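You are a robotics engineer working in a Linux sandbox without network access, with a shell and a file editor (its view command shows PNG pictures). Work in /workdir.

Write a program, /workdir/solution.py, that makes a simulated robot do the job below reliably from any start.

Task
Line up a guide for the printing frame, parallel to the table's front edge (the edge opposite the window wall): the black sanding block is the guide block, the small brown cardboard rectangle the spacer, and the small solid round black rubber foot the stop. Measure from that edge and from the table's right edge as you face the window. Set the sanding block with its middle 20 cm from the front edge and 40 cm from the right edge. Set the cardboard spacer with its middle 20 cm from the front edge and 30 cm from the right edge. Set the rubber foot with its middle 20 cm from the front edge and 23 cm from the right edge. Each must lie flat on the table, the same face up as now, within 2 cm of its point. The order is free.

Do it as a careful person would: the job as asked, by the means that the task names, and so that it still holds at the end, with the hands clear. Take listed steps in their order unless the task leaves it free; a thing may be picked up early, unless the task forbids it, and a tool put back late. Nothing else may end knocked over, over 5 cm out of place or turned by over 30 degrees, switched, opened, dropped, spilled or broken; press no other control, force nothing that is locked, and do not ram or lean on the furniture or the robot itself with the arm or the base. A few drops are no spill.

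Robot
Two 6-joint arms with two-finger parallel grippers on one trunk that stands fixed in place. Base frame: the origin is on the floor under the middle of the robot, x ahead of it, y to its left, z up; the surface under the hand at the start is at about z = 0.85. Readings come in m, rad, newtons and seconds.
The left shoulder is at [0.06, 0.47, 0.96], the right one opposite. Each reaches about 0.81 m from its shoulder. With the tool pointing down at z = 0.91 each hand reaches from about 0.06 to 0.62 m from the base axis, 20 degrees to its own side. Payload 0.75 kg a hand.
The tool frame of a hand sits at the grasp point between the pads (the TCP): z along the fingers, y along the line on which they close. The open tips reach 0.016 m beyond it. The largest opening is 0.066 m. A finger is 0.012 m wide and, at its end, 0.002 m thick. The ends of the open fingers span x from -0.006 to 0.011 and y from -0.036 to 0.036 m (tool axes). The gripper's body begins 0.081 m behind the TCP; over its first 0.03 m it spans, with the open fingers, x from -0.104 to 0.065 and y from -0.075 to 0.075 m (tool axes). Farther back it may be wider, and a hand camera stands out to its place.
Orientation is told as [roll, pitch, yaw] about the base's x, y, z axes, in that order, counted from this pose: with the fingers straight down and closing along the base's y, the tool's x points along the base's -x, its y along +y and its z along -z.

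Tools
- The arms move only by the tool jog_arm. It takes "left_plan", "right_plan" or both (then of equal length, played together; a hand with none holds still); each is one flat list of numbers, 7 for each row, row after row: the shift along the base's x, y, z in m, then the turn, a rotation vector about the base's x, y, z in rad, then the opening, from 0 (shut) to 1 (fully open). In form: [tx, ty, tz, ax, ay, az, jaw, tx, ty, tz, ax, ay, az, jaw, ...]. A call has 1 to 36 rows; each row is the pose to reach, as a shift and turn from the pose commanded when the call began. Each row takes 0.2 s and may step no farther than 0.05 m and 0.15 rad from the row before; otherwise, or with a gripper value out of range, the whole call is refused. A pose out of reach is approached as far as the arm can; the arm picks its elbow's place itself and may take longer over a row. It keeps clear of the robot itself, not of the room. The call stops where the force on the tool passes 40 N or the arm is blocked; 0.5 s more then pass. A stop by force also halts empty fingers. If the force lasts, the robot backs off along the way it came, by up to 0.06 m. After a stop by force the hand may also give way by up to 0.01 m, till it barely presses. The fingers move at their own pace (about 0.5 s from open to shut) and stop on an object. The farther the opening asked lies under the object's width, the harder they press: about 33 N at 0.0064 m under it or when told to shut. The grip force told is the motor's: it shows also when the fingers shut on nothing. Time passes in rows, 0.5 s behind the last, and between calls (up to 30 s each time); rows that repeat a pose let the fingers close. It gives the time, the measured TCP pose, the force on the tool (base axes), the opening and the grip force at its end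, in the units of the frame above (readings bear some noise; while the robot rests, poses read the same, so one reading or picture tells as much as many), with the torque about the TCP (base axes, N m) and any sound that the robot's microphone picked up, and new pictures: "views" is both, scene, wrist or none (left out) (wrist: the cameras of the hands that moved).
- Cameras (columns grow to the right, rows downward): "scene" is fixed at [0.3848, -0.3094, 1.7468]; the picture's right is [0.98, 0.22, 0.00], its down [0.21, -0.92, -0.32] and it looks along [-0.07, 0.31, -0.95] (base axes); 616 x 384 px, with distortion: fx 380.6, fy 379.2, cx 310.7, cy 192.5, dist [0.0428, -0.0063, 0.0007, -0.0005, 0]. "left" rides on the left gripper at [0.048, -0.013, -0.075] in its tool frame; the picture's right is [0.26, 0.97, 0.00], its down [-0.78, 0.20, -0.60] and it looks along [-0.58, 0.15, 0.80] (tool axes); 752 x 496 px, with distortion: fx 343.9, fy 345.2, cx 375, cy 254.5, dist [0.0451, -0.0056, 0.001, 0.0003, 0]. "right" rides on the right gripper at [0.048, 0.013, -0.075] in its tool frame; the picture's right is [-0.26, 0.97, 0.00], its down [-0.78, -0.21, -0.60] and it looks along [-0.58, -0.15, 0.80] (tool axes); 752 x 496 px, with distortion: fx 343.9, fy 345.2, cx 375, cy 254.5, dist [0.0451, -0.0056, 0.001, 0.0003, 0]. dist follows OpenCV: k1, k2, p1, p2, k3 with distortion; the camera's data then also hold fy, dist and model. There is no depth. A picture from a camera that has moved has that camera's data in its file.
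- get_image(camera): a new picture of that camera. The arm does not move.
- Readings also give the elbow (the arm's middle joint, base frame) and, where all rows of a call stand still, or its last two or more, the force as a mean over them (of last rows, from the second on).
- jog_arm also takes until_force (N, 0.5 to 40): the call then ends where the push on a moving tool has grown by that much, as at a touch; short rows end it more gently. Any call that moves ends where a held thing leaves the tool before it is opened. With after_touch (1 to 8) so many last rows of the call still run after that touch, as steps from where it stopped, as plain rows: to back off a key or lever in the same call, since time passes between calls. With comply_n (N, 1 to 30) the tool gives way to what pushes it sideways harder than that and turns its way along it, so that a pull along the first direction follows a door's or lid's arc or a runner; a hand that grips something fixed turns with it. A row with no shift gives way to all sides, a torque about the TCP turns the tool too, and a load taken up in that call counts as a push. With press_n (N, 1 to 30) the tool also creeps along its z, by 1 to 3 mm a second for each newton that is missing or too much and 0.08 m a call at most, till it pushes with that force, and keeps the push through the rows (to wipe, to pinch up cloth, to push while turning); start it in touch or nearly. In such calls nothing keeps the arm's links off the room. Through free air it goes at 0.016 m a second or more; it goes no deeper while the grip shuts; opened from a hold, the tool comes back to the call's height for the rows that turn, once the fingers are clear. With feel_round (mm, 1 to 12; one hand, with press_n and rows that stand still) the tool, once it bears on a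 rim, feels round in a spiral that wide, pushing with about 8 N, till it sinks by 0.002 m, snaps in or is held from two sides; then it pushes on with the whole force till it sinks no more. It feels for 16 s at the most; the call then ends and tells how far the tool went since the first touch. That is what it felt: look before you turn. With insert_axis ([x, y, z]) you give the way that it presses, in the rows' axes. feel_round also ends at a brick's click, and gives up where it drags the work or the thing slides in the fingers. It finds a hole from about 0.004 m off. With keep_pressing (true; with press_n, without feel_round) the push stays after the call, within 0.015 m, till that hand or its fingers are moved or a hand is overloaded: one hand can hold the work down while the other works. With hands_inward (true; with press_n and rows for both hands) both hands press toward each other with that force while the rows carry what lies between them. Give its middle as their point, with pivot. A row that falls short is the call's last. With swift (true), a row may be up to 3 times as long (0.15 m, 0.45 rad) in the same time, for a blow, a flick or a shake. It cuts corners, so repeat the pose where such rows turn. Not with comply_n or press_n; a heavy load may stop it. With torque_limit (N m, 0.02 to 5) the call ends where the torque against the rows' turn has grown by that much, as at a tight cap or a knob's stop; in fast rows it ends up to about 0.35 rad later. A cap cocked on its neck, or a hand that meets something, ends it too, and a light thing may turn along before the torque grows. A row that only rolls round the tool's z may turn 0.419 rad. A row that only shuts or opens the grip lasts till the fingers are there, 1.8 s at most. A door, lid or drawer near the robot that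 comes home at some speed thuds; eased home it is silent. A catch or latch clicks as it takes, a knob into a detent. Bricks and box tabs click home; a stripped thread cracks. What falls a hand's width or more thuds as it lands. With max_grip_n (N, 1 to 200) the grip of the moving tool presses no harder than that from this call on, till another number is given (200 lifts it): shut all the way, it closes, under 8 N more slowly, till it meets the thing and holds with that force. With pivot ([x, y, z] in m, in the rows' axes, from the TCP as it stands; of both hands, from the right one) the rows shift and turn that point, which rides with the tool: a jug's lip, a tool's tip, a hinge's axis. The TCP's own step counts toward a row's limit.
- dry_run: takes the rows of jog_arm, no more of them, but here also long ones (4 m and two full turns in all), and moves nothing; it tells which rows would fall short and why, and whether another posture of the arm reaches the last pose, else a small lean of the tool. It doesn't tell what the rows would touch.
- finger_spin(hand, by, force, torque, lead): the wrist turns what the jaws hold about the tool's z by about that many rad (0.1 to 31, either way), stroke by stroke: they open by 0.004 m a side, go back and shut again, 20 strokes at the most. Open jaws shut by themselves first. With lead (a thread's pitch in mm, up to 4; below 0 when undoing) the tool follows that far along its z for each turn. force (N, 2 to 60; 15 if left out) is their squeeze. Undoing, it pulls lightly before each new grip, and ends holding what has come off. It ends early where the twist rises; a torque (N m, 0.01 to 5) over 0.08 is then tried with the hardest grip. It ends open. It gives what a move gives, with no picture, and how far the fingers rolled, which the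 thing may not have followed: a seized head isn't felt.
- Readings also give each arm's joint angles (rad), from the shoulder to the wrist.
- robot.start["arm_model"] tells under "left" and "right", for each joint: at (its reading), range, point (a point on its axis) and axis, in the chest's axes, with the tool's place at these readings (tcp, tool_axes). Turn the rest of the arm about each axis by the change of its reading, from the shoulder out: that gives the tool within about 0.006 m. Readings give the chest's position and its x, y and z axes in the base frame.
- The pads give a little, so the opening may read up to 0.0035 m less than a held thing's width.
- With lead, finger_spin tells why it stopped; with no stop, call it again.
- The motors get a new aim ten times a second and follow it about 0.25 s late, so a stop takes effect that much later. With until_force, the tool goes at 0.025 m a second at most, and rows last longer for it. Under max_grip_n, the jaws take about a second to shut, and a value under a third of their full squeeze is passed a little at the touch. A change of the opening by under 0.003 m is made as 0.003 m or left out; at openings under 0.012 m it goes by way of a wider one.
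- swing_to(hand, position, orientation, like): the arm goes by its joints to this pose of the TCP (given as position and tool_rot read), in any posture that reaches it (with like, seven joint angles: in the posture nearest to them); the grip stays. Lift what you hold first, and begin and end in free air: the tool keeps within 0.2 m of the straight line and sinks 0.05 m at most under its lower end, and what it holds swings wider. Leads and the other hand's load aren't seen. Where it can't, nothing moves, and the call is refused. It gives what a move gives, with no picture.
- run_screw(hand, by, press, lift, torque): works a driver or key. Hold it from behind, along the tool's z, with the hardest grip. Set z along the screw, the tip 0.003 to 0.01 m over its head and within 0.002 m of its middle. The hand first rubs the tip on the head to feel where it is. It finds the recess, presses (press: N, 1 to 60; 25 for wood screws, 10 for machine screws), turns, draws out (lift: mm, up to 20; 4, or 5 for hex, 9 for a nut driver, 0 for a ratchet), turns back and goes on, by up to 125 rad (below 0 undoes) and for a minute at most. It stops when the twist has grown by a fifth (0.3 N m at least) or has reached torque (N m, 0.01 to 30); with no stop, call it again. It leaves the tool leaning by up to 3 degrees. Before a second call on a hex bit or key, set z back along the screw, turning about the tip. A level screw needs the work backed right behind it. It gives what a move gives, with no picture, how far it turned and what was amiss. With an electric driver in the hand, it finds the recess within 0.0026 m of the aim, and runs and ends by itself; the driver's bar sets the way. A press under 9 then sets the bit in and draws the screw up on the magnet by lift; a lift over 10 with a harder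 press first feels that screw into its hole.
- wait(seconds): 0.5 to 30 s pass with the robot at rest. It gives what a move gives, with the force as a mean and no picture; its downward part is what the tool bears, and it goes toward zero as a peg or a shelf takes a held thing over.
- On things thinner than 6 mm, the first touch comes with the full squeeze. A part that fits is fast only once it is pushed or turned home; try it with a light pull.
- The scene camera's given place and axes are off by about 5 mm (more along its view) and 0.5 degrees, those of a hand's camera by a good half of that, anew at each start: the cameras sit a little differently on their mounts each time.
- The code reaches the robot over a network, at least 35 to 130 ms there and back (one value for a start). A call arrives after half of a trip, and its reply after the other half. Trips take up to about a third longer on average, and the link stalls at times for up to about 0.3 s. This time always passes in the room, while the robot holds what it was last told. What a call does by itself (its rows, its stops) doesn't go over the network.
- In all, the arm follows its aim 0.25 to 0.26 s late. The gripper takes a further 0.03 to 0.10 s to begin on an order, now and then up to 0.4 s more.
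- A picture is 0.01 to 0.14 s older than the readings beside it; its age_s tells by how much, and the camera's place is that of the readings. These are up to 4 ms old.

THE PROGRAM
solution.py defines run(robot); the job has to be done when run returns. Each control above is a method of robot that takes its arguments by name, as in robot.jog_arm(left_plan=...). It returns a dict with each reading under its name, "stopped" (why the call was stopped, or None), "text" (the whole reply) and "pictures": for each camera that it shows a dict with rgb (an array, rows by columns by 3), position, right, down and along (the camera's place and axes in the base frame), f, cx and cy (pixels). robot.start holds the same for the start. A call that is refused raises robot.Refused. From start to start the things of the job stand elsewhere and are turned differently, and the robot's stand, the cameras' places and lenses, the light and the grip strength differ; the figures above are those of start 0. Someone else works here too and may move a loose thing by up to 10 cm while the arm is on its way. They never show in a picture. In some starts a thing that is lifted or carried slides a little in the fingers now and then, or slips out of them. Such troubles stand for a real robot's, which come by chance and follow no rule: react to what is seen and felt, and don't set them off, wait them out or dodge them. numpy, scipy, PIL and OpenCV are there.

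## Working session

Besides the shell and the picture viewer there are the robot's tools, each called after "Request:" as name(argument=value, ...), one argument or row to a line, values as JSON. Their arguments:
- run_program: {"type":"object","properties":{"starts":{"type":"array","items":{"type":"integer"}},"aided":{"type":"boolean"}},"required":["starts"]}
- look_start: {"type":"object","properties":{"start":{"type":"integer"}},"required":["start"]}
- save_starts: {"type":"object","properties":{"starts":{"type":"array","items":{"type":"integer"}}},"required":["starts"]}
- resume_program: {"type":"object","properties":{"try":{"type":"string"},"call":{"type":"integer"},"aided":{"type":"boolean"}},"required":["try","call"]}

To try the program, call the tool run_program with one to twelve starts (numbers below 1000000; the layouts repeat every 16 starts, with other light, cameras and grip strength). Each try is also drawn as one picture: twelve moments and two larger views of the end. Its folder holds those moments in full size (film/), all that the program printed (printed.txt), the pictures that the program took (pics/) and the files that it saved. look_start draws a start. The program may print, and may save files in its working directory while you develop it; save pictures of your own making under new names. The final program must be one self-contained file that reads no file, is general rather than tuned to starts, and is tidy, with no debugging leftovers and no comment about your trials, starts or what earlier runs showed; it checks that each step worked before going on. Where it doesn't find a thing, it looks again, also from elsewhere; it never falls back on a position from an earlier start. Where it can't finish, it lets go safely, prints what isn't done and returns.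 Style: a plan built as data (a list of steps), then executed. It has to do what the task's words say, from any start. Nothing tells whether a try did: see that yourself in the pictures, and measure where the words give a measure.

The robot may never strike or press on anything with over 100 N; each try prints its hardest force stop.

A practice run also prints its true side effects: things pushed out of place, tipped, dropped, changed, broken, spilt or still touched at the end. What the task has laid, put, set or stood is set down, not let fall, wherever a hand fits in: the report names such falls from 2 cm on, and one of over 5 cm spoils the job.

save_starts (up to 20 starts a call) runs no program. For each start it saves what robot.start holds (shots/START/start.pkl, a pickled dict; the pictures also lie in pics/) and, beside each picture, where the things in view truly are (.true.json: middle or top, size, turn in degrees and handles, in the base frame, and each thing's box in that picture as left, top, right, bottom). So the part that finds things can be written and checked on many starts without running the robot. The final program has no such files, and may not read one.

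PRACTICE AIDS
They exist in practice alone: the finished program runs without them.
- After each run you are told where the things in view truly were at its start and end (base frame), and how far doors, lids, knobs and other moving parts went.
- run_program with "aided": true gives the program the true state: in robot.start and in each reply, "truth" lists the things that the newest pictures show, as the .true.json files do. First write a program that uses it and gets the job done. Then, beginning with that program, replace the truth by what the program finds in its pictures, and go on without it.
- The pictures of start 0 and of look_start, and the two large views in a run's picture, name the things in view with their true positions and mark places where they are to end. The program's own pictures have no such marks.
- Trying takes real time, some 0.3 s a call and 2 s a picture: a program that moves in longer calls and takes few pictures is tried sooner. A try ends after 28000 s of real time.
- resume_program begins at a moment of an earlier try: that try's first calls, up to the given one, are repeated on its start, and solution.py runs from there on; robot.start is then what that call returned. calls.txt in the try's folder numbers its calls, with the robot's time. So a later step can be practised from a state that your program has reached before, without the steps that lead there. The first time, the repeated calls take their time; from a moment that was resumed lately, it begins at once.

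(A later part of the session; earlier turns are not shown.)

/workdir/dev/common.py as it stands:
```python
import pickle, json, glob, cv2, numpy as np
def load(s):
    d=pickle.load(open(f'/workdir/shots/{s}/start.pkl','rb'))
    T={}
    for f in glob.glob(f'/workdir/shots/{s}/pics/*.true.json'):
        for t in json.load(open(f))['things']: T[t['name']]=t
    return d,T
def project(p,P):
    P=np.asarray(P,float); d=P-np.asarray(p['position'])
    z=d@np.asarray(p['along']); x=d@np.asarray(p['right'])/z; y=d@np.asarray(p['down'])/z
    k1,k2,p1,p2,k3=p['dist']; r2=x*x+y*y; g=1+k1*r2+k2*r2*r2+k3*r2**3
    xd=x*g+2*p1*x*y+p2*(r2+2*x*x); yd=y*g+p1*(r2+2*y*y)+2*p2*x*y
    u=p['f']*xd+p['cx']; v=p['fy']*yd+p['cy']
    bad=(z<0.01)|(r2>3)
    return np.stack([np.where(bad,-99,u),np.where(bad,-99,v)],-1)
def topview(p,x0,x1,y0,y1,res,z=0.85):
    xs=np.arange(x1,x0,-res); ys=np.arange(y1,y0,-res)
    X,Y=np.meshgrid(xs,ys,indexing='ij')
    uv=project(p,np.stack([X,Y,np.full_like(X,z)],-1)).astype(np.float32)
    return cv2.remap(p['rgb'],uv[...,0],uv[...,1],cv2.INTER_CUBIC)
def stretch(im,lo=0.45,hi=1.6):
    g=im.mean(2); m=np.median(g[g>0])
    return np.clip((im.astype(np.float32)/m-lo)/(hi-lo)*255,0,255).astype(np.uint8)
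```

View /workdir/runs/002_start0/film.png

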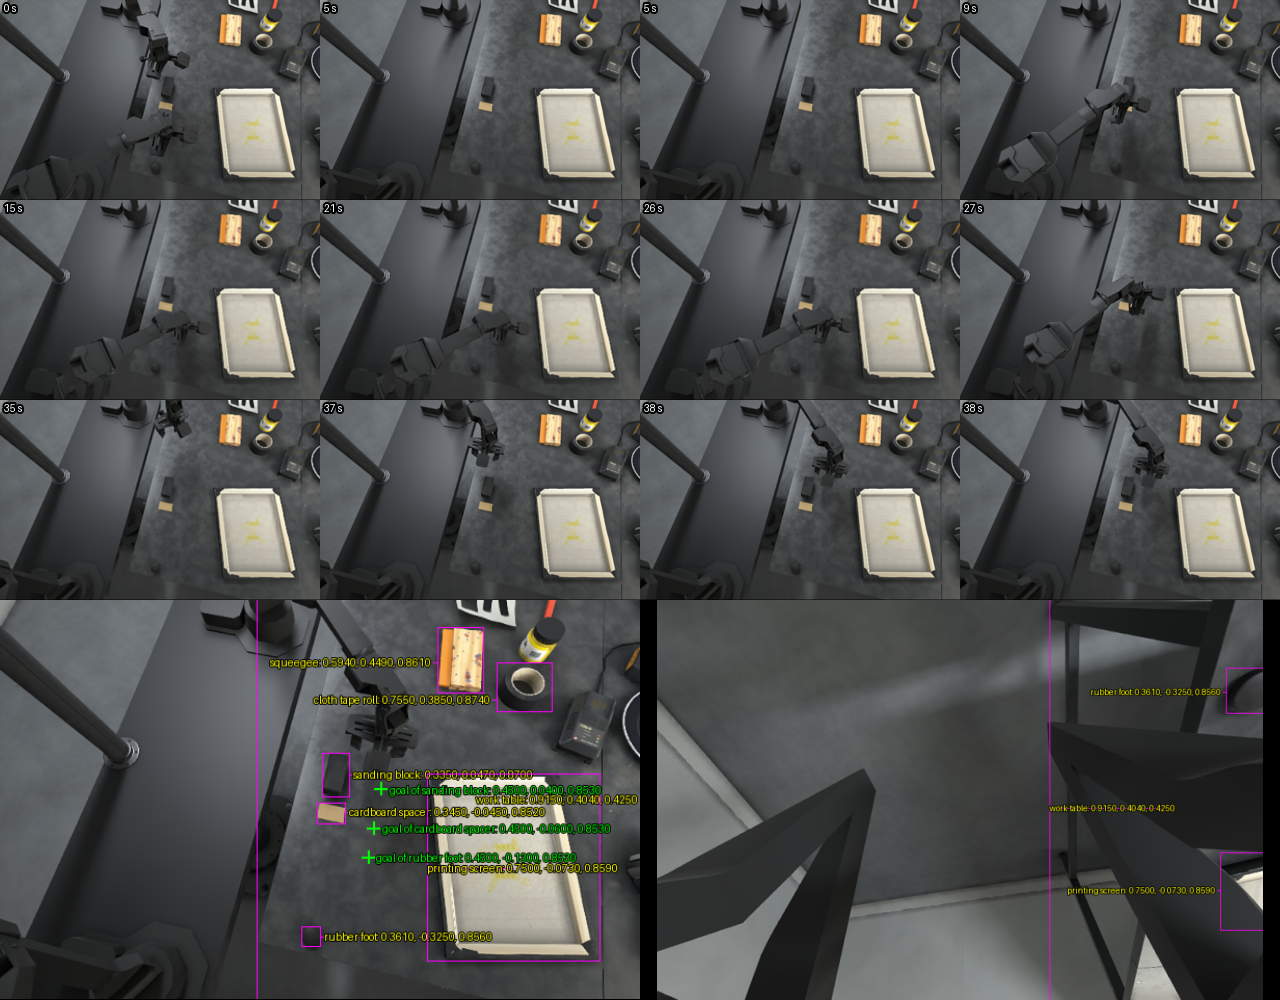

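```bash
cd /workdir; python3 - <<'E'
import sys; sys.path.insert(0,'/workdir/dev')
from common import *
rows=[]
for s in (0,5):
    L=pickle.load(open(f'runs/002_start{s}/log.pkl','rb'))
    a=L[0][1]['pictures']['scene']; b=L[1][1]['pictures']['scene']
    print('diff',np.std(a['rgb'].astype(float)-b['rgb']), a['rgb'].mean())
    ims=[stretch(topview(a,0.15,0.65,-0.45,0.3,0.002))]
    for tag,r in L:
        if tag in('r1','r2','r4','l2'):
            p=r['pictures']['right' if tag[0]=='r' else 'left']
            ims.append(stretch(topview(p,0.15,0.65,-0.45,0.3,0.002)))
    rows.append(np.hstack(ims))
    ims=[]
    for tag,r in L:
        if tag in('r2','r4','shut','l2','l3'):
            p=r['pictures']['right' if tag[0] in 'rs' else 'left']
            ims.append(cv2.resize(stretch(p['rgb'],0.1,1.8),(375,250)))
    rows.append(np.hstack(ims))
cv2.imwrite('dev/a.png',np.vstack(rows)[...,::-1])
E
```

```text
diff 3.693501361305502 87.06147552534271
diff 2.252524743307438 49.68618805239899
```

View /workdir/dev/a.png

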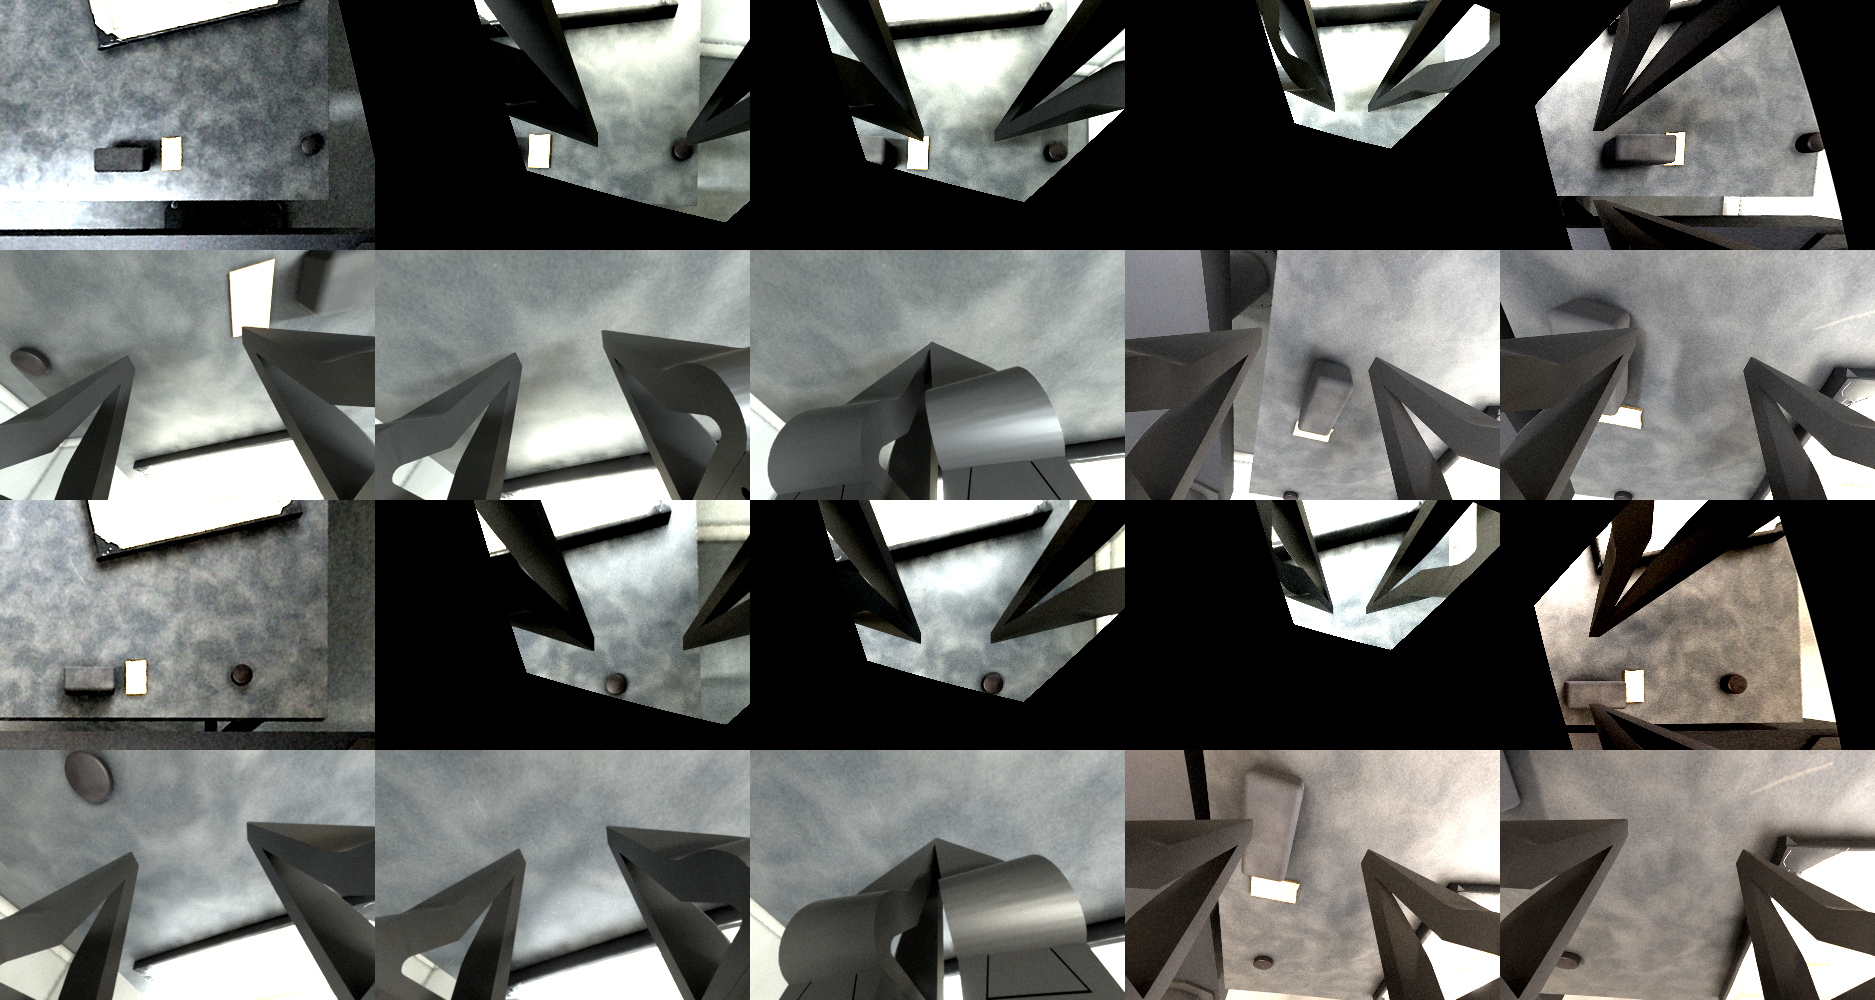

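```bash
cd /workdir; python3 - <<'E'
import sys; sys.path.insert(0,'/workdir/dev')
from common import *
from scipy.spatial.transform import Rotation as Rot
D=np.diag([-1.,1,-1])
for s in range(16):
    d,T=load(s)
    out=[]
    for h in('left','right'):
        p=d['pictures'][h]; R=Rot.from_euler('xyz',d[h+'_tool_rot']).as_matrix()@D
        out+= [h,(R.T@(p['position']-d[h+'_position'])).round(4),(R.T@p['along']).round(2),p['f'],p['rgb'].shape[:2]]
    print(s,*out, d['pictures']['scene']['rgb'].shape)
# overlay of the tool-frame finger corners
ims=[]
for s in (0,1,5,7,10,14):
    d,T=load(s); h='right'
    p=d['pictures'][h]; R=Rot.from_euler('xyz',d[h+'_tool_rot']).as_matrix()@D
    im=stretch(p['rgb'],0.1,1.8).copy()
    for y in(-.036,-.033,.033,.036):
        for x in(-.006,.011):
            u=project(p,R@np.array([x,y,.016])+d[h+'_position']); cv2.circle(im,tuple(int(round(a)) for a in u),2,(255,0,0),-1)
        u=project(p,R@np.array([0,y,0])+d[h+'_position']); cv2.circle(im,tuple(int(round(a)) for a in u),2,(0,255,0),-1)
    ims.append(im[80:,:])
cv2.imwrite('dev/a.png',cv2.resize(np.vstack([np.hstack(ims[:3]),np.hstack(ims[3:])]),None,fx=.85,fy=.85,interpolation=cv2.INTER_AREA)[...,::-1])
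E
```

```text
0 left [ 0.0496 -0.0127 -0.0756] [-0.58  0.16  0.8 ] 343.9 (496, 752) right [ 0.047   0.0121 -0.0734] [-0.58 -0.15  0.8 ] 343.9 (496, 752) (384, 616, 3)
1 left [ 0.0477 -0.0137 -0.0752] [-0.58  0.15  0.8 ] 343.9 (496, 752) right [ 0.0501  0.0143 -0.0722] [-0.58 -0.15  0.8 ] 343.9 (496, 752) (384, 616, 3)
2 left [ 0.0473 -0.0133 -0.0756] [-0.58  0.15  0.8 ] 343.9 (496, 752) right [ 0.0492  0.0139 -0.073 ] [-0.58 -0.15  0.8 ] 343.9 (496, 752) (384, 616, 3)
3 left [ 0.0477 -0.0134 -0.0751] [-0.58  0.15  0.8 ] 343.9 (496, 752) right [ 0.0487  0.0136 -0.0736] [-0.58 -0.15  0.8 ] 343.9 (496, 752) (384, 616, 3)
4 left [ 0.0478 -0.0132 -0.075 ] [-0.58  0.15  0.8 ] 343.9 (496, 752) right [ 0.0494  0.0135 -0.0732] [-0.58 -0.15  0.8 ] 343.9 (496, 752) (384, 616, 3)
5 left [ 0.0476 -0.0121 -0.0755] [-0.58  0.15  0.8 ] 343.9 (496, 752) right [ 0.0492  0.0123 -0.0736] [-0.57 -0.15  0.8 ] 343.9 (496, 752) (384, 616, 3)
6 left [ 0.0495 -0.0132 -0.0756] [-0.58  0.15  0.8 ] 343.9 (496, 752) right [ 0.0469  0.0132 -0.0733] [-0.58 -0.15  0.8 ] 343.9 (496, 752) (384, 616, 3)
7 left [ 0.0472 -0.0131 -0.0752] [-0.58  0.15  0.8 ] 343.9 (496, 752) right [ 0.0492  0.0131 -0.0737] [-0.58 -0.15  0.8 ] 343.9 (496, 752) (384, 616, 3)
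8 left [ 0.048  -0.0133 -0.0741] [-0.58  0.15  0.8 ] 343.9 (496, 752) right [ 0.0469  0.0133 -0.0734] [-0.58 -0.15  0.8 ] 343.9 (496, 752) (384, 616, 3)
9 left [ 0.0493 -0.0133 -0.0753] [-0.58  0.15  0.8 ] 343.9 (496, 752) right [ 0.0469  0.0132 -0.0733] [-0.58 -0.15  0.8 ] 343.9 (496, 752) (384, 616, 3)
10 left [ 0.0496 -0.0129 -0.0755] [-0.58  0.16  0.8 ] 343.9 (496, 752) right [ 0.0466  0.0125 -0.0733] [-0.58 -0.15  0.8 ] 343.9 (496, 752) (384, 616, 3)
11 left [ 0.0471 -0.0127 -0.0751] [-0.58  0.15  0.8 ] 343.9 (496, 752) right [ 0.0494  0.0128 -0.0735] [-0.58 -0.15  0.8 ] 343.9 (496, 752) (384, 616, 3)
12 left [ 0.0493 -0.0127 -0.0751] [-0.58  0.15  0.8 ] 343.9 (496, 752) right [ 0.0472  0.0125 -0.0733] [-0.57 -0.15  0.8 ] 343.9 (496, 752) (384, 616, 3)
13 left [ 0.048  -0.0139 -0.0751] [-0.58  0.15  0.8 ] 343.9 (496, 752) right [ 0.048   0.0141 -0.0733] [-0.58 -0.15  0.8 ] 343.9 (496, 752) (384, 616, 3)
14 left [ 0.0476 -0.0115 -0.0755] [-0.58  0.15  0.8 ] 343.9 (496, 752) right [ 0.0493  0.0117 -0.0729] [-0.58 -0.15  0.8 ] 343.9 (496, 752) (384, 616, 3)
15 left [ 0.0492 -0.0127 -0.0751] [-0.58  0.15  0.8 ] 343.9 (496, 752) right [ 0.0471  0.0124 -0.0734] [-0.58 -0.15  0.8 ] 343.9 (496, 752) (384, 616, 3)
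```

View /workdir/dev/a.png

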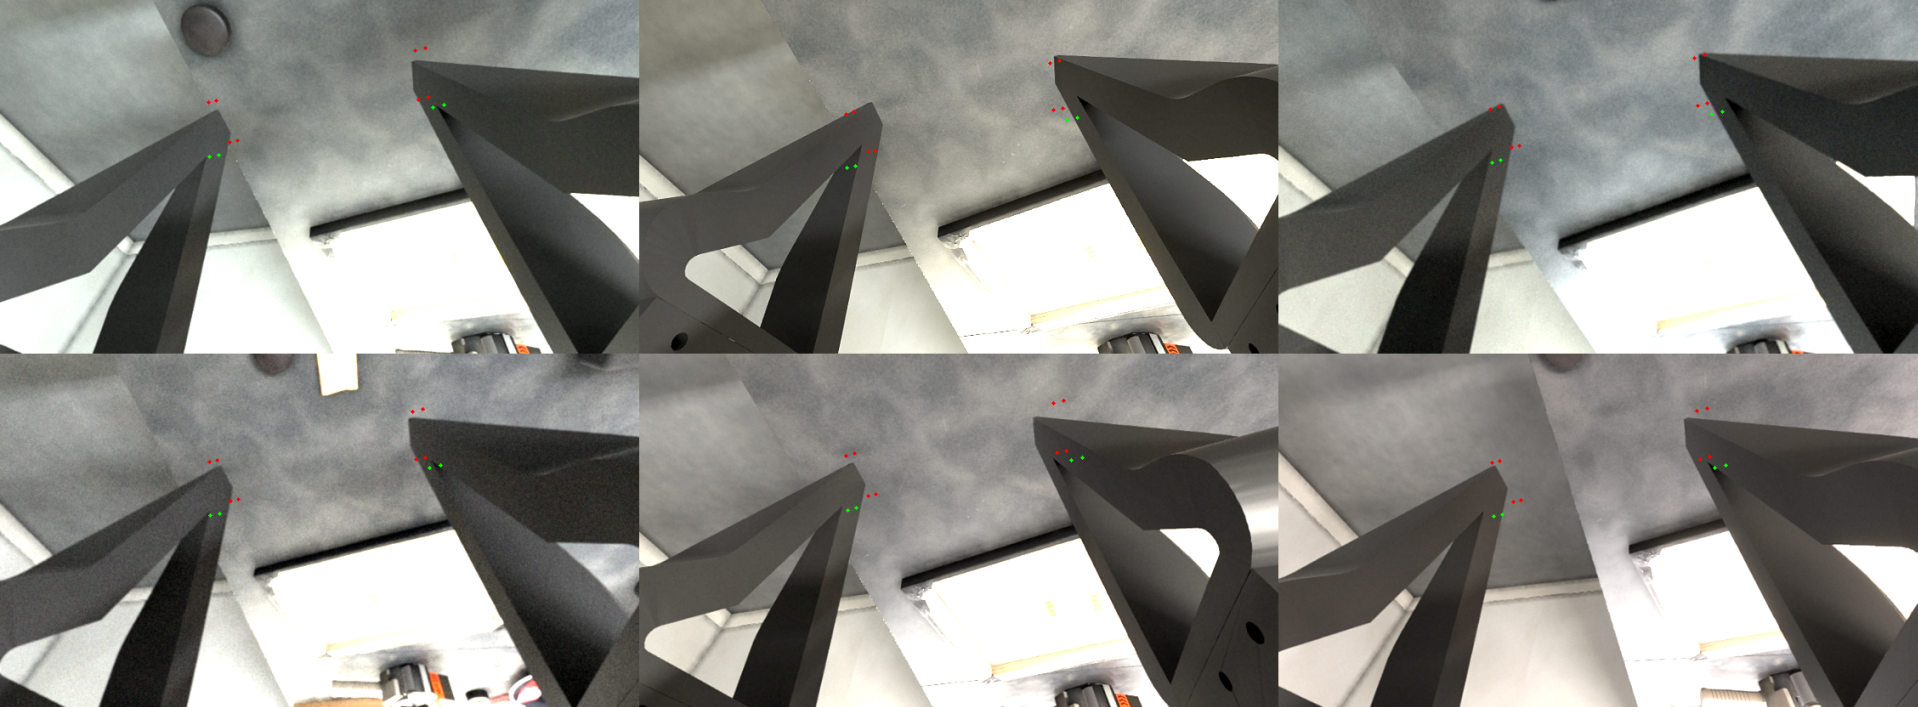

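```bash
cd /workdir; python3 - <<'E'
import sys; sys.path.insert(0,'/workdir/dev')
from common import *
from scipy.spatial.transform import Rotation as Rot
D=np.diag([-1.,1,-1])
# rectify the wrist picture onto the inner face planes of the fingers (tool frame)
ims=[]
for s,h in ((5,'right'),(1,'left'),(0,'right')):
    d,T=load(s)
    p=d['pictures'][h]; R=Rot.from_euler('xyz',d[h+'_tool_rot']).as_matrix()@D
    for y in(-0.033,0.033):
        zs=np.arange(-0.08,0.03,0.00033); xs=np.arange(-0.05,0.05,0.00033)
        Z,X=np.meshgrid(zs,xs,indexing='ij')
        P=np.stack([X,np.full_like(X,y),Z],-1)@R.T+d[h+'_position']
        uv=project(p,P).astype(np.float32)
        im=cv2.remap(stretch(p['rgb'],0.05,1.5),uv[...,0],uv[...,1],1)
        im[np.abs(Z/0.01-np.round(Z/0.01))<0.017]=(0,160,0); im[np.abs(X/0.01-np.round(X/0.01))<0.017]=(0,160,0)
        im[np.abs(X)<0.0002]=(255,0,0); im[np.abs(Z)<0.0002]=(255,0,0)
        ims.append(im)
cv2.imwrite('dev/a.png',np.hstack(ims)[...,::-1])
E
```

```text
(no output)
```

View /workdir/dev/a.png

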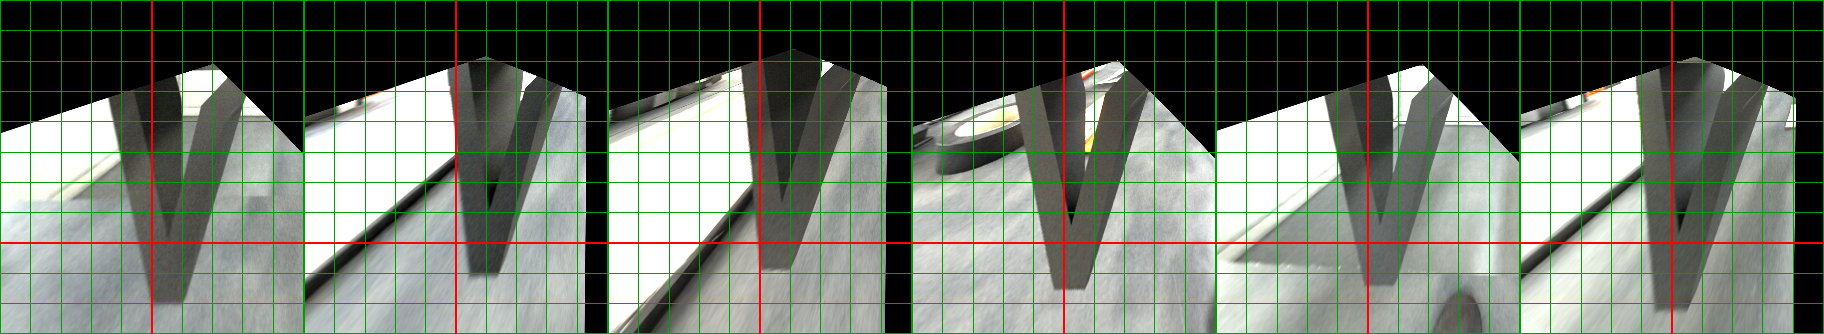

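```bash
cd /workdir; cat > dev/reg0.py <<'E'
import sys,time; sys.path.insert(0,'/workdir/dev')
from common import *
from scipy.spatial.transform import Rotation as Rot
D=np.diag([-1.,1,-1]); Z=0.85
def blur(a,s): return cv2.GaussianBlur(a,(0,0),s,borderType=cv2.BORDER_CONSTANT)
def band(a,m,s1,s2):
    m=m.astype(np.float32); a=a*m
    f=(blur(a,s1)/(blur(m,s1)+1e-4)-blur(a,s2)/(blur(m,s2)+1e-4))*m
    rms=np.sqrt(blur(f*f,3*s2)/(blur(m,3*s2)+1e-4))
    return np.clip(f/(rms+0.003),-2.5,2.5)
def moved(p,w,t,about):
    R=Rot.from_rotvec(w).as_matrix(); q=dict(p)
    for k in('right','down','along'): q[k]=R@p[k]
    q['position']=about+R@(p['position']-about)+t
    return q
def finger_mask(p,tcp,R,gap):
    m=np.ones(p['rgb'].shape[:2],np.uint8)
    q=dict(p); q['dist']=np.zeros(5)
    for sg in(-1,1):
        P=np.array([[x,sg*(gap/2+y),z] for z,xs,ys in((0.02,(-.009,.014),(-.003,.006)),(-0.055,(-.018,.036),(-.003,.035))) for x in xs for y in ys])@R.T+tcp
        d=P-p['position']; z=np.maximum(d@p['along'],0.002)
        uv=np.stack([p['f']*(d@p['right'])/z+p['cx'],p['fy']*(d@p['down'])/z+p['cy']],-1)
        cv2.fillConvexPoly(m,cv2.convexHull(uv.astype(np.int32)),0)
    return m
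RES=0.002
xs=np.arange(0.1,0.8,RES); ys=np.arange(-0.55,0.6,RES)
X,Y=np.meshgrid(xs,ys,indexing='ij'); G=np.stack([X,Y,np.full_like(X,Z)],-1)
def lg(rgb): return np.log(rgb.astype(np.float32).mean(2)+4)
def warp(p,img,P):
    uv=project(p,P).astype(np.float32); return cv2.remap(img,uv[...,0],uv[...,1],1)
def make_map(p,T):
    a=warp(p,lg(p['rgb']),G); m=warp(p,np.ones(p['rgb'].shape[:2],np.float32),G)>0.99
    c=T['work table']['centre']; m&=(X>c[0]-0.665+0.015)&(Y>c[1]-0.766+0.015)
    med=np.median(a[m&(X<0.5)]); br=(a>med+0.7).astype(np.uint8)
    m&=cv2.dilate(br,np.ones((21,21),np.uint8))==0
    for n,r in(('sanding block',0.08),('rubber foot',0.035)):
        m&=np.hypot(X-T[n]['centre'][0],Y-T[n]['centre'][1])>r
    return a,m
def register(p,tcp,R,gap,ma,mm,w0=np.zeros(3),t0=np.zeros(3),vis=None):
    img=blur(lg(p['rgb']),1.5); fm=finger_mask(p,tcp,R,gap).astype(np.float32); fm[:4]=fm[-4:]=0; fm[:,:4]=fm[:,-4:]=0
    h=p['position'][2]-Z; c=p['position'][:2]; reach=1.7*h
    sel=(slice(*np.searchsorted(xs,[c[0]-reach,c[0]+reach])),slice(*np.searchsorted(ys,[c[1]-reach,c[1]+reach])))
    g=G[sel]; near=np.hypot(g[...,0]-c[0],g[...,1]-c[1])<reach
    F=band(ma[sel],mm[sel],1,7); M=mm[sel]
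    g2=g[::2,::2]; F2=blur(F,1)[::2,::2]; M2=M[::2,::2]; n=6
    Fp=cv2.copyMakeBorder(F2,n,n,n,n,0)
    cands=[]
    for a in(-2,-1,0,1,2):
      for b in(-2,-1,0,1,2):
        for cc in(-1,0,1):
            w=w0+np.array([a*0.05,b*0.05,cc*0.06]); q=moved(p,w,t0,tcp)
            uv=project(q,g2).astype(np.float32)
            m=(cv2.remap(fm,uv[...,0],uv[...,1],1)>0.99)&near[::2,::2]&M2
            W=band(cv2.remap(img,uv[...,0],uv[...,1],1),m,0.7,3.5)
            sc=cv2.matchTemplate(Fp,W,cv2.TM_CCORR)/max(m.sum(),1)
            i,j=np.unravel_index(sc.argmax(),sc.shape)
            cands.append((sc.max(),w,t0+np.array([i-n,j-n,0])*2*RES))
    cands.sort(key=lambda c:-c[0])
    res=[]
    for sc,w,t in cands[:2]:
        for it in range(20):
            q=moved(p,w,t,tcp); uv=project(q,g).astype(np.float32)
            m=(cv2.remap(fm,uv[...,0],uv[...,1],1)>0.99)&near&M
            W=band(cv2.remap(img,uv[...,0],uv[...,1],1),m,1,7); F=band(ma[sel],m,1,7)
            m=cv2.erode(m.astype(np.uint8),np.ones((3,3),np.uint8))>0
            gx,gy=np.gradient((F+W)/2,RES); gx=gx[m]; gy=gy[m]
            d=g[m]-q['position']; gv=np.stack([gx,gy,-(gx*d[:,0]+gy*d[:,1])/d[:,2]],-1)
            J=np.hstack([np.cross(g[m]-(tcp+t),gv),gv]); r=(W-F)[m]
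            wt=1/(0.3+blur((W-F)**2,4)[m])
            H=(J*wt[:,None]).T@J; st=np.linalg.solve(H,J.T@(wt*r))*1.5
            w=(Rot.from_rotvec(st[:3])*Rot.from_rotvec(w)).as_rotvec(); t=t+st[3:]
            if np.abs(st[:3]).max()<2e-4: break
        ncc=np.corrcoef(W[m],F[m])[0,1]
        res.append((ncc,w,t,m.sum(),it,sc,np.sqrt(np.diag(np.linalg.inv(H))*15)))
    if vis is not None: vis.append(cv2.resize(np.hstack([W,F])*50+128,(460,230)))
    return res
if __name__=='__main__':
  np.set_printoptions(precision=1,suppress=True,linewidth=200)
  for s in(0,5):
    d,T=load(s); L=pickle.load(open(f'/workdir/runs/002_start{s}/log.pkl','rb'))
    p=dict(L[0][1]['pictures']['scene']); p['rgb']=(p['rgb'].astype(np.float32)+L[1][1]['pictures']['scene']['rgb'])/2
    ma,mm=make_map(p,T); vis=[]
    for tag,r in L[2:]:
        for h in('left','right'):
            if h in r.get('pictures',{}) and r[h+'_finger_gap']>0.02:
                t1=time.time(); R=Rot.from_euler('xyz',r[h+'_tool_rot']).as_matrix()@D
                res=register(r['pictures'][h],np.array(r[h+'_position']),R,r[h+'_finger_gap'],ma,mm,vis=vis)
                ncc,w,t,n,it,sc,sd=max(res,key=lambda a:a[0])
                print(s,tag,r[h+'_position'],'ncc %.2f/%.2f'%(res[0][0],res[1][0]),'w',np.degrees(w),'t',t*1000,n,it,'sd',np.degrees(sd[:3]),sd[3:]*1000,'%.1fs'%(time.time()-t1))
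  cv2.imwrite('/workdir/dev/a.png',np.vstack([np.hstack(vis[4*i:4*i+4]) for i in range(len(vis)//4)]))
E
python3 dev/reg0.py
```

```text
0 r1 [0.2997, -0.2068, 1.0189] ncc 0.80/0.80 w [-2.5 -1.9  2.2] t [ 0.4 -1.7 -2. ] 17425 12 sd [0.3 0.2 0.1] [0.5 0.9 0.8] 1.4s
0 r2 [0.3296, -0.1001, 0.9698] ncc 0.71/0.72 w [-2.4 -2.1  2.4] t [-1.2 -2.  -1.5] 14216 8 sd [0.3 0.2 0.2] [0.5 0.8 0.8] 0.8s
0 r3 [0.4172, -0.1482, 0.9291] ncc 0.71/0.71 w [-3.3 -2.1  2.4] t [-4.   4.7 -1.3] 9798 12 sd [0.3 0.2 0.2] [0.5 0.7 0.7] 0.8s
0 r4 [0.4222, -0.1475, 0.894] ncc 0.54/0.54 w [-3.3 -2.   2.5] t [-2.9  3.5 -0.8] 5331 5 sd [0.6 0.4 0.3] [0.6 0.9 0.8] 0.3s
0 down [0.4225, -0.1475, 0.8899] ncc 0.51/0.51 w [-2.9 -1.7  2.6] t [-2.   2.6 -2.1] 4844 4 sd [0.6 0.5 0.4] [0.7 0.9 0.8] 0.3s
0 down [0.4239, -0.1469, 0.8777] ncc 0.44/0.44 w [-3.6 -0.7  1.2] t [-0.8  2.1 -2.3] 3843 8 sd [0.8 0.6 0.5] [0.8 0.9 1. ] 0.3s
0 down [0.4234, -0.1474, 0.8686] ncc 0.37/0.35 w [-7.9 -0.7 -3.8] t [  6.5  -8.2 -14.9] 2596 19 sd [1.3 1.  0.9] [1.  1.1 1.5] 0.4s
0 down [0.4238, -0.1466, 0.8684] ncc 0.38/0.39 w [-8.9 -8.5 -6.2] t [  7.1 -11.3 -13.1] 2439 19 sd [1.3 1.  1. ] [1.3 1.2 1.5] 0.5s
0 touch [0.4213, -0.1492, 0.8774] ncc 0.43/0.43 w [-3.  -1.   2.1] t [-0.8  1.8 -2.6] 3895 11 sd [0.9 0.7 0.5] [0.8 0.9 1.2] 0.4s
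0 r5 [0.4212, -0.0507, 0.9658] ncc 0.74/0.74 w [-2.7 -3.5  2. ] t [-5.  -0.5 -3.6] 10165 10 sd [0.2 0.3 0.2] [0.7 0.9 0.7] 0.7s
0 r6 [0.3047, -0.2942, 1.0493] ncc 0.83/0.83 w [-3.6 -1.3  1.6] t [ 0.6  5.6 -1.7] 12858 11 sd [0.4 0.2 0.1] [0.7 1.5 1.1] 1.3s
0 l1 [0.2973, 0.255, 0.9988] ncc 0.78/0.78 w [-1.6  2.1  0.3] t [-5.3 -1.4 -2.2] 19987 5 sd [0.1 0.2 0.1] [0.6 0.6 0.7] 0.7s
0 l2 [0.3019, 0.1482, 0.9606] ncc 0.72/0.72 w [-1.4  2.3  0.8] t [-5.1  1.8 -3.3] 6653 3 sd [0.3 0.4 0.2] [0.9 0.7 1.3] 0.5s
0 l3 [0.4157, 0.0995, 0.9264] ncc 0.78/0.78 w [-1.4  2.3  0.1] t [-8.5  1.9 -1.8] 7202 3 sd [0.4 0.4 0.2] [0.8 0.7 1.2] 0.4s
5 r1 [0.2974, -0.2066, 1.0195] ncc 0.89/0.89 w [-0.8  0.7 -2.4] t [19.3  1.5  2.9] 17397 10 sd [0.3 0.2 0.1] [0.6 1.2 0.6] 1.0s
5 r2 [0.3332, -0.0993, 0.9674] ncc 0.89/0.89 w [-0.8  0.8 -2.4] t [21.3  1.7  3.3] 14244 10 sd [0.2 0.2 0.1] [0.5 0.7 0.6] 0.9s
5 r3 [0.4167, -0.1493, 0.9302] ncc 0.90/0.90 w [-1.   2.4 -2.8] t [24.2  3.8  2.1] 8699 19 sd [0.3 0.3 0.2] [0.6 0.7 0.7] 1.1s
5 r4 [0.4224, -0.147, 0.8949] ncc 0.82/0.82 w [-1.2  5.6 -3. ] t [26.8  3.8 -0.5] 4962 6 sd [0.6 0.4 0.3] [0.6 0.9 0.8] 0.4s
5 down [0.4235, -0.1466, 0.89] ncc 0.79/0.79 w [-1.   1.9 -2.8] t [23.5  3.2  1.3] 4546 10 sd [0.6 0.4 0.4] [0.6 0.9 0.7] 0.4s
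5 down [0.4233, -0.1472, 0.8792] ncc 0.65/0.65 w [-1.3  2.7 -2.6] t [23.9  3.9  0.5] 3635 19 sd [0.9 0.7 0.5] [0.8 1.  1. ] 0.5s
5 down [0.4233, -0.1473, 0.8667] ncc 0.61/0.61 w [-3.1 -3.2 -2.2] t [21.5  6.2  2. ] 2740 8 sd [1.4 1.3 0.9] [1.2 1.1 1.5] 0.2s
5 down [0.4236, -0.1468, 0.8665] ncc 0.61/0.61 w [-2.7 -3.6 -1.8] t [20.7  6.5  2.8] 2734 12 sd [1.4 1.3 1. ] [1.2 1.2 1.5] 0.3s
5 touch [0.4171, -0.1526, 0.8725] ncc 0.53/0.53 w [-1.7 -1.9 -2.1] t [20.8  4.6  2.6] 3359 15 sd [0.9 1.  0.6] [1.  1.  1.2] 0.4s
5 r5 [0.422, -0.0504, 0.9671] ncc 0.84/0.84 w [-0.5  2.2 -3. ] t [27.   3.   1.3] 9014 15 sd [0.3 0.6 0.3] [1.4 1.  1.1] 1.1s
5 r6 [0.3041, -0.2938, 1.0538] ncc 0.90/0.90 w [-1.   0.9 -2.4] t [18.6  5.3  3.9] 13548 15 sd [0.4 0.3 0.1] [0.9 1.7 1.4] 1.5s
5 l1 [0.2976, 0.2561, 1.0001] ncc 0.90/0.90 w [-1.4 -1.1 -0.1] t [17.5  7.3  5.2] 20667 4 sd [0.1 0.2 0.1] [0.6 0.5 0.6] 0.7s
5 l2 [0.3011, 0.1484, 0.9586] ncc 0.88/0.88 w [-1.9 -1.2  0. ] t [14.5  3.2  3.1] 11178 4 sd [0.2 0.2 0.1] [0.7 0.6 0.8] 0.5s
5 l3 [0.419, 0.0968, 0.9275] ncc 0.89/0.89 w [-1.5 -0.9 -0.3] t [17.6  3.7  3.2] 9785 4 sd [0.3 0.3 0.2] [0.8 0.6 1.1] 0.5s[ WARN:0@18.994] global loadsave.cpp:1063 imwrite_ Unsupported depth image for selected encoder is fallbacked to CV_8U.
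```

```bash
cd /workdir; cat > solution.py <<'E'
import numpy as np, pickle
from scipy.spatial.transform import Rotation as Rot
LOG=[]
def run(robot):
    st=dict(robot.start); T={}
    def keep(tag,r):
        st.update({k:v for k,v in r.items() if k!='pictures'})
        for t in r.get('truth',[]) or []: T[t['name']]=t
        LOG.append((tag,r)); return r
    def rows(h,p,rpy,jaw,n=None):
        d=np.array(p)-st[h+'_position']
        w=(Rot.from_euler('xyz',rpy)*Rot.from_euler('xyz',st[h+'_tool_rot']).inv()).as_rotvec()
        m=int(max(1,np.ceil(np.linalg.norm(d)/0.035),np.ceil(np.linalg.norm(w)/0.12))) if n is None else n
        return [float(v) for i in list(range(1,m+1))+[m] for v in (*(d*i/m),*(w*i/m),jaw)]
    def go(tag,h,p,rpy,jaw=1,n=None,**k):
        k.setdefault('views','none')
        return keep(tag,robot.jog_arm(**{h+'_plan':rows(h,p,rpy,jaw,n)},**k))
    keep('scene',robot.jog_arm(left_plan=rows('left',[0.30,0.58,1.08],[0,0,0],1,18),right_plan=rows('right',[0.27,-0.60,1.08],[0,0,0],1,18),views='none'))
    for i in range(3): keep('scene',robot.get_image(camera='scene'))
    go('edge','right',[0.28,-0.26,1.05],[0,0,0],views='wrist')
    c=T['rubber foot']['centre']
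    go('rubber foot','right',[c[0]-0.025,c[1]-0.015,0.95],[0,-0.0,0.6],views='wrist')
    c=T['cardboard spacer']['centre']
    go('cardboard spacer','right',[c[0]-0.04,c[1]-0.02,0.95],[0,-0.2,0],views='wrist')
    go('park','right',[0.27,-0.6,1.08],[0,0,0])
    c=T['sanding block']['centre']
    go('sanding block','left',[c[0],c[1]+0.04,0.97],[0,-0.1,-1.57],views='wrist')
    pickle.dump(LOG,open('log.pkl','wb'))
E
```

```text
(no output)
```

Request:
run_program(
  starts=[0,1,2,3,4,5,6,7,8,9,10,11],
  aided=true,
)

```text
start 0: the program ran to its end; ended at 20 s after 9 calls; force stops 0; side effects: none; picture: runs/003_start0/film.png
truly, at the start (base frame, m): sanding block middle [0.335, 0.047, 0.87], turned -90.0 degrees; work table middle [0.915, 0.404, 0.425], turned -90.0 degrees; cardboard spacer middle [0.345, -0.045, 0.852], turned -90.0 degrees; rubber foot middle [0.361, -0.325, 0.856], turned 51.0 degrees
truly, at the end (base frame, m): sanding block middle [0.335, 0.047, 0.87], turned -90.0 degrees; work table middle [0.915, 0.404, 0.425], turned -90.0 degrees; cardboard spacer middle [0.345, -0.045, 0.852], turned -90.0 degrees; rubber foot middle [0.361, -0.325, 0.856], turned 51.0 degrees

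start 1: the program ran to its end; ended at 21 s after 9 calls; force stops 0; side effects: none; picture: runs/003_start1/film.png
truly, at the start (base frame, m): sanding block middle [0.266, 0.292, 0.87], turned -90.0 degrees; work table middle [0.865, 0.504, 0.425], turned -90.0 degrees; cardboard spacer middle [0.276, 0.099, 0.852], turned -90.0 degrees; rubber foot middle [0.248, -0.159, 0.856], turned 60.0 degrees; printing screen middle [0.7, 0.027, 0.859], turned -77.0 degrees; squeegee middle [0.544, 0.549, 0.861], turned -86.0 degrees; clear tape strip middle [0.725, -0.073, 0.852], its own corners [[0.605, -0.077, 0.852], [0.616, -0.124, 0.852], [0.845, -0.068, 0.852], [0.834, -0.021, 0.852]], 100% lying open
truly, at the end (base frame, m): sanding block middle [0.266, 0.292, 0.87], turned -90.0 degrees; work table middle [0.865, 0.504, 0.425], turned -90.0 degrees; cardboard spacer middle [0.276, 0.099, 0.852], turned -90.0 degrees; rubber foot middle [0.248, -0.159, 0.856], turned 60.0 degrees

start 2: the program ran to its end; ended at 19 s after 9 calls; force stops 0; side effects: none; picture: runs/003_start2/film.png
truly, at the start (base frame, m): sanding block middle [0.275, 0.101, 0.87], turned -90.0 degrees; work table middle [0.865, 0.454, 0.425], turned -90.0 degrees; cardboard spacer middle [0.282, -0.041, 0.852], turned -90.0 degrees; rubber foot middle [0.307, -0.226, 0.856], turned -123.0 degrees; printing screen middle [0.7, -0.023, 0.859], turned -77.0 degrees
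truly, at the end (base frame, m): sanding block middle [0.275, 0.101, 0.87], turned -90.0 degrees; work table middle [0.865, 0.454, 0.425], turned -90.0 degrees; cardboard spacer middle [0.282, -0.041, 0.852], turned -90.0 degrees; rubber foot middle [0.307, -0.226, 0.856], turned -123.0 degrees

start 3: the program ran to its end; ended at 19 s after 9 calls; force stops 0; side effects: none; picture: runs/003_start3/film.png
truly, at the start (base frame, m): sanding block middle [0.296, 0.213, 0.87], turned -90.0 degrees; work table middle [0.865, 0.454, 0.425], turned -90.0 degrees; cardboard spacer middle [0.315, -0.06, 0.852], turned -90.0 degrees; rubber foot middle [0.282, -0.152, 0.856], turned -70.0 degrees; printing screen middle [0.7, -0.022, 0.859], turned -77.0 degrees
truly, at the end (base frame, m): sanding block middle [0.296, 0.213, 0.87], turned -90.0 degrees; work table middle [0.865, 0.454, 0.425], turned -90.0 degrees; cardboard spacer middle [0.315, -0.06, 0.852], turned -90.0 degrees; rubber foot middle [0.282, -0.152, 0.856], turned -70.0 degrees; squeegee middle [0.544, 0.5, 0.861], turned -86.0 degrees

start 4: the program ran to its end; ended at 19 s after 9 calls; force stops 0; side effects: none; picture: runs/003_start4/film.png
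truly, at the start (base frame, m): sanding block middle [0.27, 0.137, 0.87], turned -90.0 degrees; work table middle [0.865, 0.454, 0.425], turned -90.0 degrees; cardboard spacer middle [0.28, -0.062, 0.852], turned -90.0 degrees; rubber foot middle [0.261, -0.238, 0.856], turned 16.0 degrees; clear tape strip middle [0.725, -0.122, 0.852], its own corners [[0.605, -0.127, 0.852], [0.616, -0.174, 0.852], [0.845, -0.118, 0.852], [0.834, -0.071, 0.852]], 100% lying open; printing screen middle [0.7, -0.022, 0.859], turned -77.0 degrees
truly, at the end (base frame, m): sanding block middle [0.27, 0.137, 0.87], turned -90.0 degrees; work table middle [0.865, 0.454, 0.425], turned -90.0 degrees; cardboard spacer middle [0.28, -0.062, 0.852], turned -90.0 degrees; rubber foot middle [0.261, -0.238, 0.856], turned 16.0 degrees; squeegee middle [0.544, 0.5, 0.861], turned -86.0 degrees

start 5: the program ran to its end; ended at 20 s after 9 calls; force stops 0; side effects: none; picture: runs/003_start5/film.png
truly, at the start (base frame, m): sanding block middle [0.265, 0.112, 0.87], turned -90.0 degrees; work table middle [0.865, 0.404, 0.425], turned -90.0 degrees; cardboard spacer middle [0.278, 0.019, 0.852], turned -90.0 degrees; rubber foot middle [0.283, -0.189, 0.856], turned 110.0 degrees; printing screen middle [0.7, -0.072, 0.859], turned -77.0 degrees; squeegee middle [0.544, 0.45, 0.861], turned -86.0 degrees; clear tape strip middle [0.725, -0.172, 0.852], its own corners [[0.605, -0.177, 0.852], [0.616, -0.224, 0.852], [0.845, -0.168, 0.852], [0.834, -0.121, 0.852]], 100% lying open
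truly, at the end (base frame, m): sanding block middle [0.265, 0.112, 0.87], turned -90.0 degrees; work table middle [0.865, 0.404, 0.425], turned -90.0 degrees; cardboard spacer middle [0.278, 0.019, 0.852], turned -90.0 degrees; rubber foot middle [0.283, -0.189, 0.856], turned 110.0 degrees; squeegee middle [0.544, 0.45, 0.861], turned -86.0 degrees

start 6: the program ran to its end; ended at 19 s after 9 calls; force stops 0; side effects: none; picture: runs/003_start6/film.png
truly, at the start (base frame, m): sanding block middle [0.285, 0.094, 0.87], turned -90.0 degrees; work table middle [0.865, 0.454, 0.425], turned -90.0 degrees; cardboard spacer middle [0.29, -0.021, 0.852], turned -90.0 degrees; rubber foot middle [0.268, -0.121, 0.856], turned 4.0 degrees
truly, at the end (base frame, m): sanding block middle [0.285, 0.094, 0.87], turned -90.0 degrees; work table middle [0.865, 0.454, 0.425], turned -90.0 degrees; cardboard spacer middle [0.29, -0.021, 0.852], turned -90.0 degrees; rubber foot middle [0.268, -0.121, 0.856], turned 4.0 degrees

start 7: the program ran to its end; ended at 19 s after 9 calls; force stops 0; side effects: none; picture: runs/003_start7/film.png
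truly, at the start (base frame, m): sanding block middle [0.306, 0.204, 0.87], turned -90.0 degrees; work table middle [0.865, 0.454, 0.425], turned -90.0 degrees; cardboard spacer middle [0.288, -0.082, 0.852], turned -90.0 degrees; rubber foot middle [0.272, -0.144, 0.856], turned 69.0 degrees
truly, at the end (base frame, m): sanding block middle [0.306, 0.204, 0.87], turned -90.0 degrees; work table middle [0.865, 0.454, 0.425], turned -90.0 degrees; cardboard spacer middle [0.288, -0.082, 0.852], turned -90.0 degrees; rubber foot middle [0.272, -0.144, 0.856], turned 69.0 degrees

start 8: the program ran to its end; ended at 19 s after 9 calls; force stops 0; side effects: none; picture: runs/003_start8/film.png
truly, at the start (base frame, m): sanding block middle [0.261, 0.214, 0.87], turned -90.0 degrees; work table middle [0.865, 0.454, 0.425], turned -90.0 degrees; cardboard spacer middle [0.278, -0.069, 0.852], turned -90.0 degrees; rubber foot middle [0.284, -0.15, 0.856], turned -86.0 degrees; printing screen middle [0.7, -0.022, 0.859], turned -77.0 degrees; clear tape strip middle [0.725, -0.122, 0.852], its own corners [[0.605, -0.127, 0.852], [0.616, -0.174, 0.852], [0.845, -0.118, 0.852], [0.834, -0.071, 0.852]], 100% lying open; squeegee middle [0.544, 0.5, 0.861], turned -86.0 degrees
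truly, at the end (base frame, m): sanding block middle [0.267, 0.223, 0.87], turned -90.0 degrees; work table middle [0.865, 0.454, 0.425], turned -90.0 degrees; cardboard spacer middle [0.278, -0.069, 0.852], turned -90.0 degrees; rubber foot middle [0.284, -0.15, 0.856], turned -86.0 degrees; squeegee middle [0.544, 0.5, 0.861], turned -86.0 degrees

start 9: the program ran to its end; ended at 19 s after 9 calls; force stops 0; side effects: none; picture: runs/003_start9/film.png
truly, at the start (base frame, m): sanding block middle [0.28, 0.092, 0.87], turned -90.0 degrees; work table middle [0.865, 0.454, 0.425], turned -90.0 degrees; cardboard spacer middle [0.298, -0.003, 0.852], turned -90.0 degrees; rubber foot middle [0.301, -0.096, 0.856], turned 23.0 degrees; printing screen middle [0.7, -0.023, 0.859], turned -77.0 degrees; clear tape strip middle [0.725, -0.123, 0.852], its own corners [[0.605, -0.127, 0.852], [0.616, -0.174, 0.852], [0.845, -0.118, 0.852], [0.834, -0.071, 0.852]], 100% lying open
truly, at the end (base frame, m): sanding block middle [0.28, 0.092, 0.87], turned -90.0 degrees; work table middle [0.865, 0.454, 0.425], turned -90.0 degrees; cardboard spacer middle [0.298, -0.003, 0.852], turned -90.0 degrees; rubber foot middle [0.301, -0.096, 0.856], turned 23.0 degrees

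start 10: the program ran to its end; ended at 20 s after 9 calls; force stops 0; side effects: none; picture: runs/003_start10/film.png
truly, at the start (base frame, m): sanding block middle [0.276, 0.312, 0.87], turned -90.0 degrees; work table middle [0.865, 0.504, 0.425], turned -90.0 degrees; cardboard spacer middle [0.254, 0.072, 0.852], turned -90.0 degrees; rubber foot middle [0.284, -0.003, 0.856], turned -102.0 degrees; squeegee middle [0.544, 0.55, 0.861], turned -86.0 degrees; cloth tape roll middle [0.705, 0.485, 0.874], turned -90.0 degrees; printing screen middle [0.7, 0.028, 0.859], turned -77.0 degrees; clear tape strip middle [0.725, -0.072, 0.852], its own corners [[0.605, -0.077, 0.852], [0.616, -0.124, 0.852], [0.845, -0.068, 0.852], [0.834, -0.021, 0.852]], 100% lying open
truly, at the end (base frame, m): sanding block middle [0.276, 0.312, 0.87], turned -90.0 degrees; work table middle [0.865, 0.504, 0.425], turned -90.0 degrees; cardboard spacer middle [0.254, 0.072, 0.852], turned -90.0 degrees; rubber foot middle [0.284, -0.003, 0.856], turned -102.0 degrees

start 11: the program ran to its end; ended at 21 s after 9 calls; force stops 0; side effects: none; picture: runs/003_start11/film.png
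truly, at the start (base frame, m): sanding block middle [0.352, 0.303, 0.87], turned -90.0 degrees; work table middle [0.915, 0.504, 0.425], turned -90.0 degrees; cardboard spacer middle [0.337, 0.099, 0.852], turned -90.0 degrees; rubber foot middle [0.326, -0.013, 0.856], turned 109.0 degrees; squeegee middle [0.594, 0.549, 0.861], turned -86.0 degrees; cloth tape roll middle [0.755, 0.485, 0.874], turned -90.0 degrees
truly, at the end (base frame, m): sanding block middle [0.352, 0.303, 0.87], turned -90.0 degrees; work table middle [0.915, 0.504, 0.425], turned -90.0 degrees; cardboard spacer middle [0.337, 0.099, 0.852], turned -90.0 degrees; rubber foot middle [0.326, -0.013, 0.856], turned 109.0 degrees; squeegee middle [0.594, 0.549, 0.861], turned -86.0 degrees; cloth tape roll middle [0.755, 0.485, 0.874], turned -90.0 degrees
```

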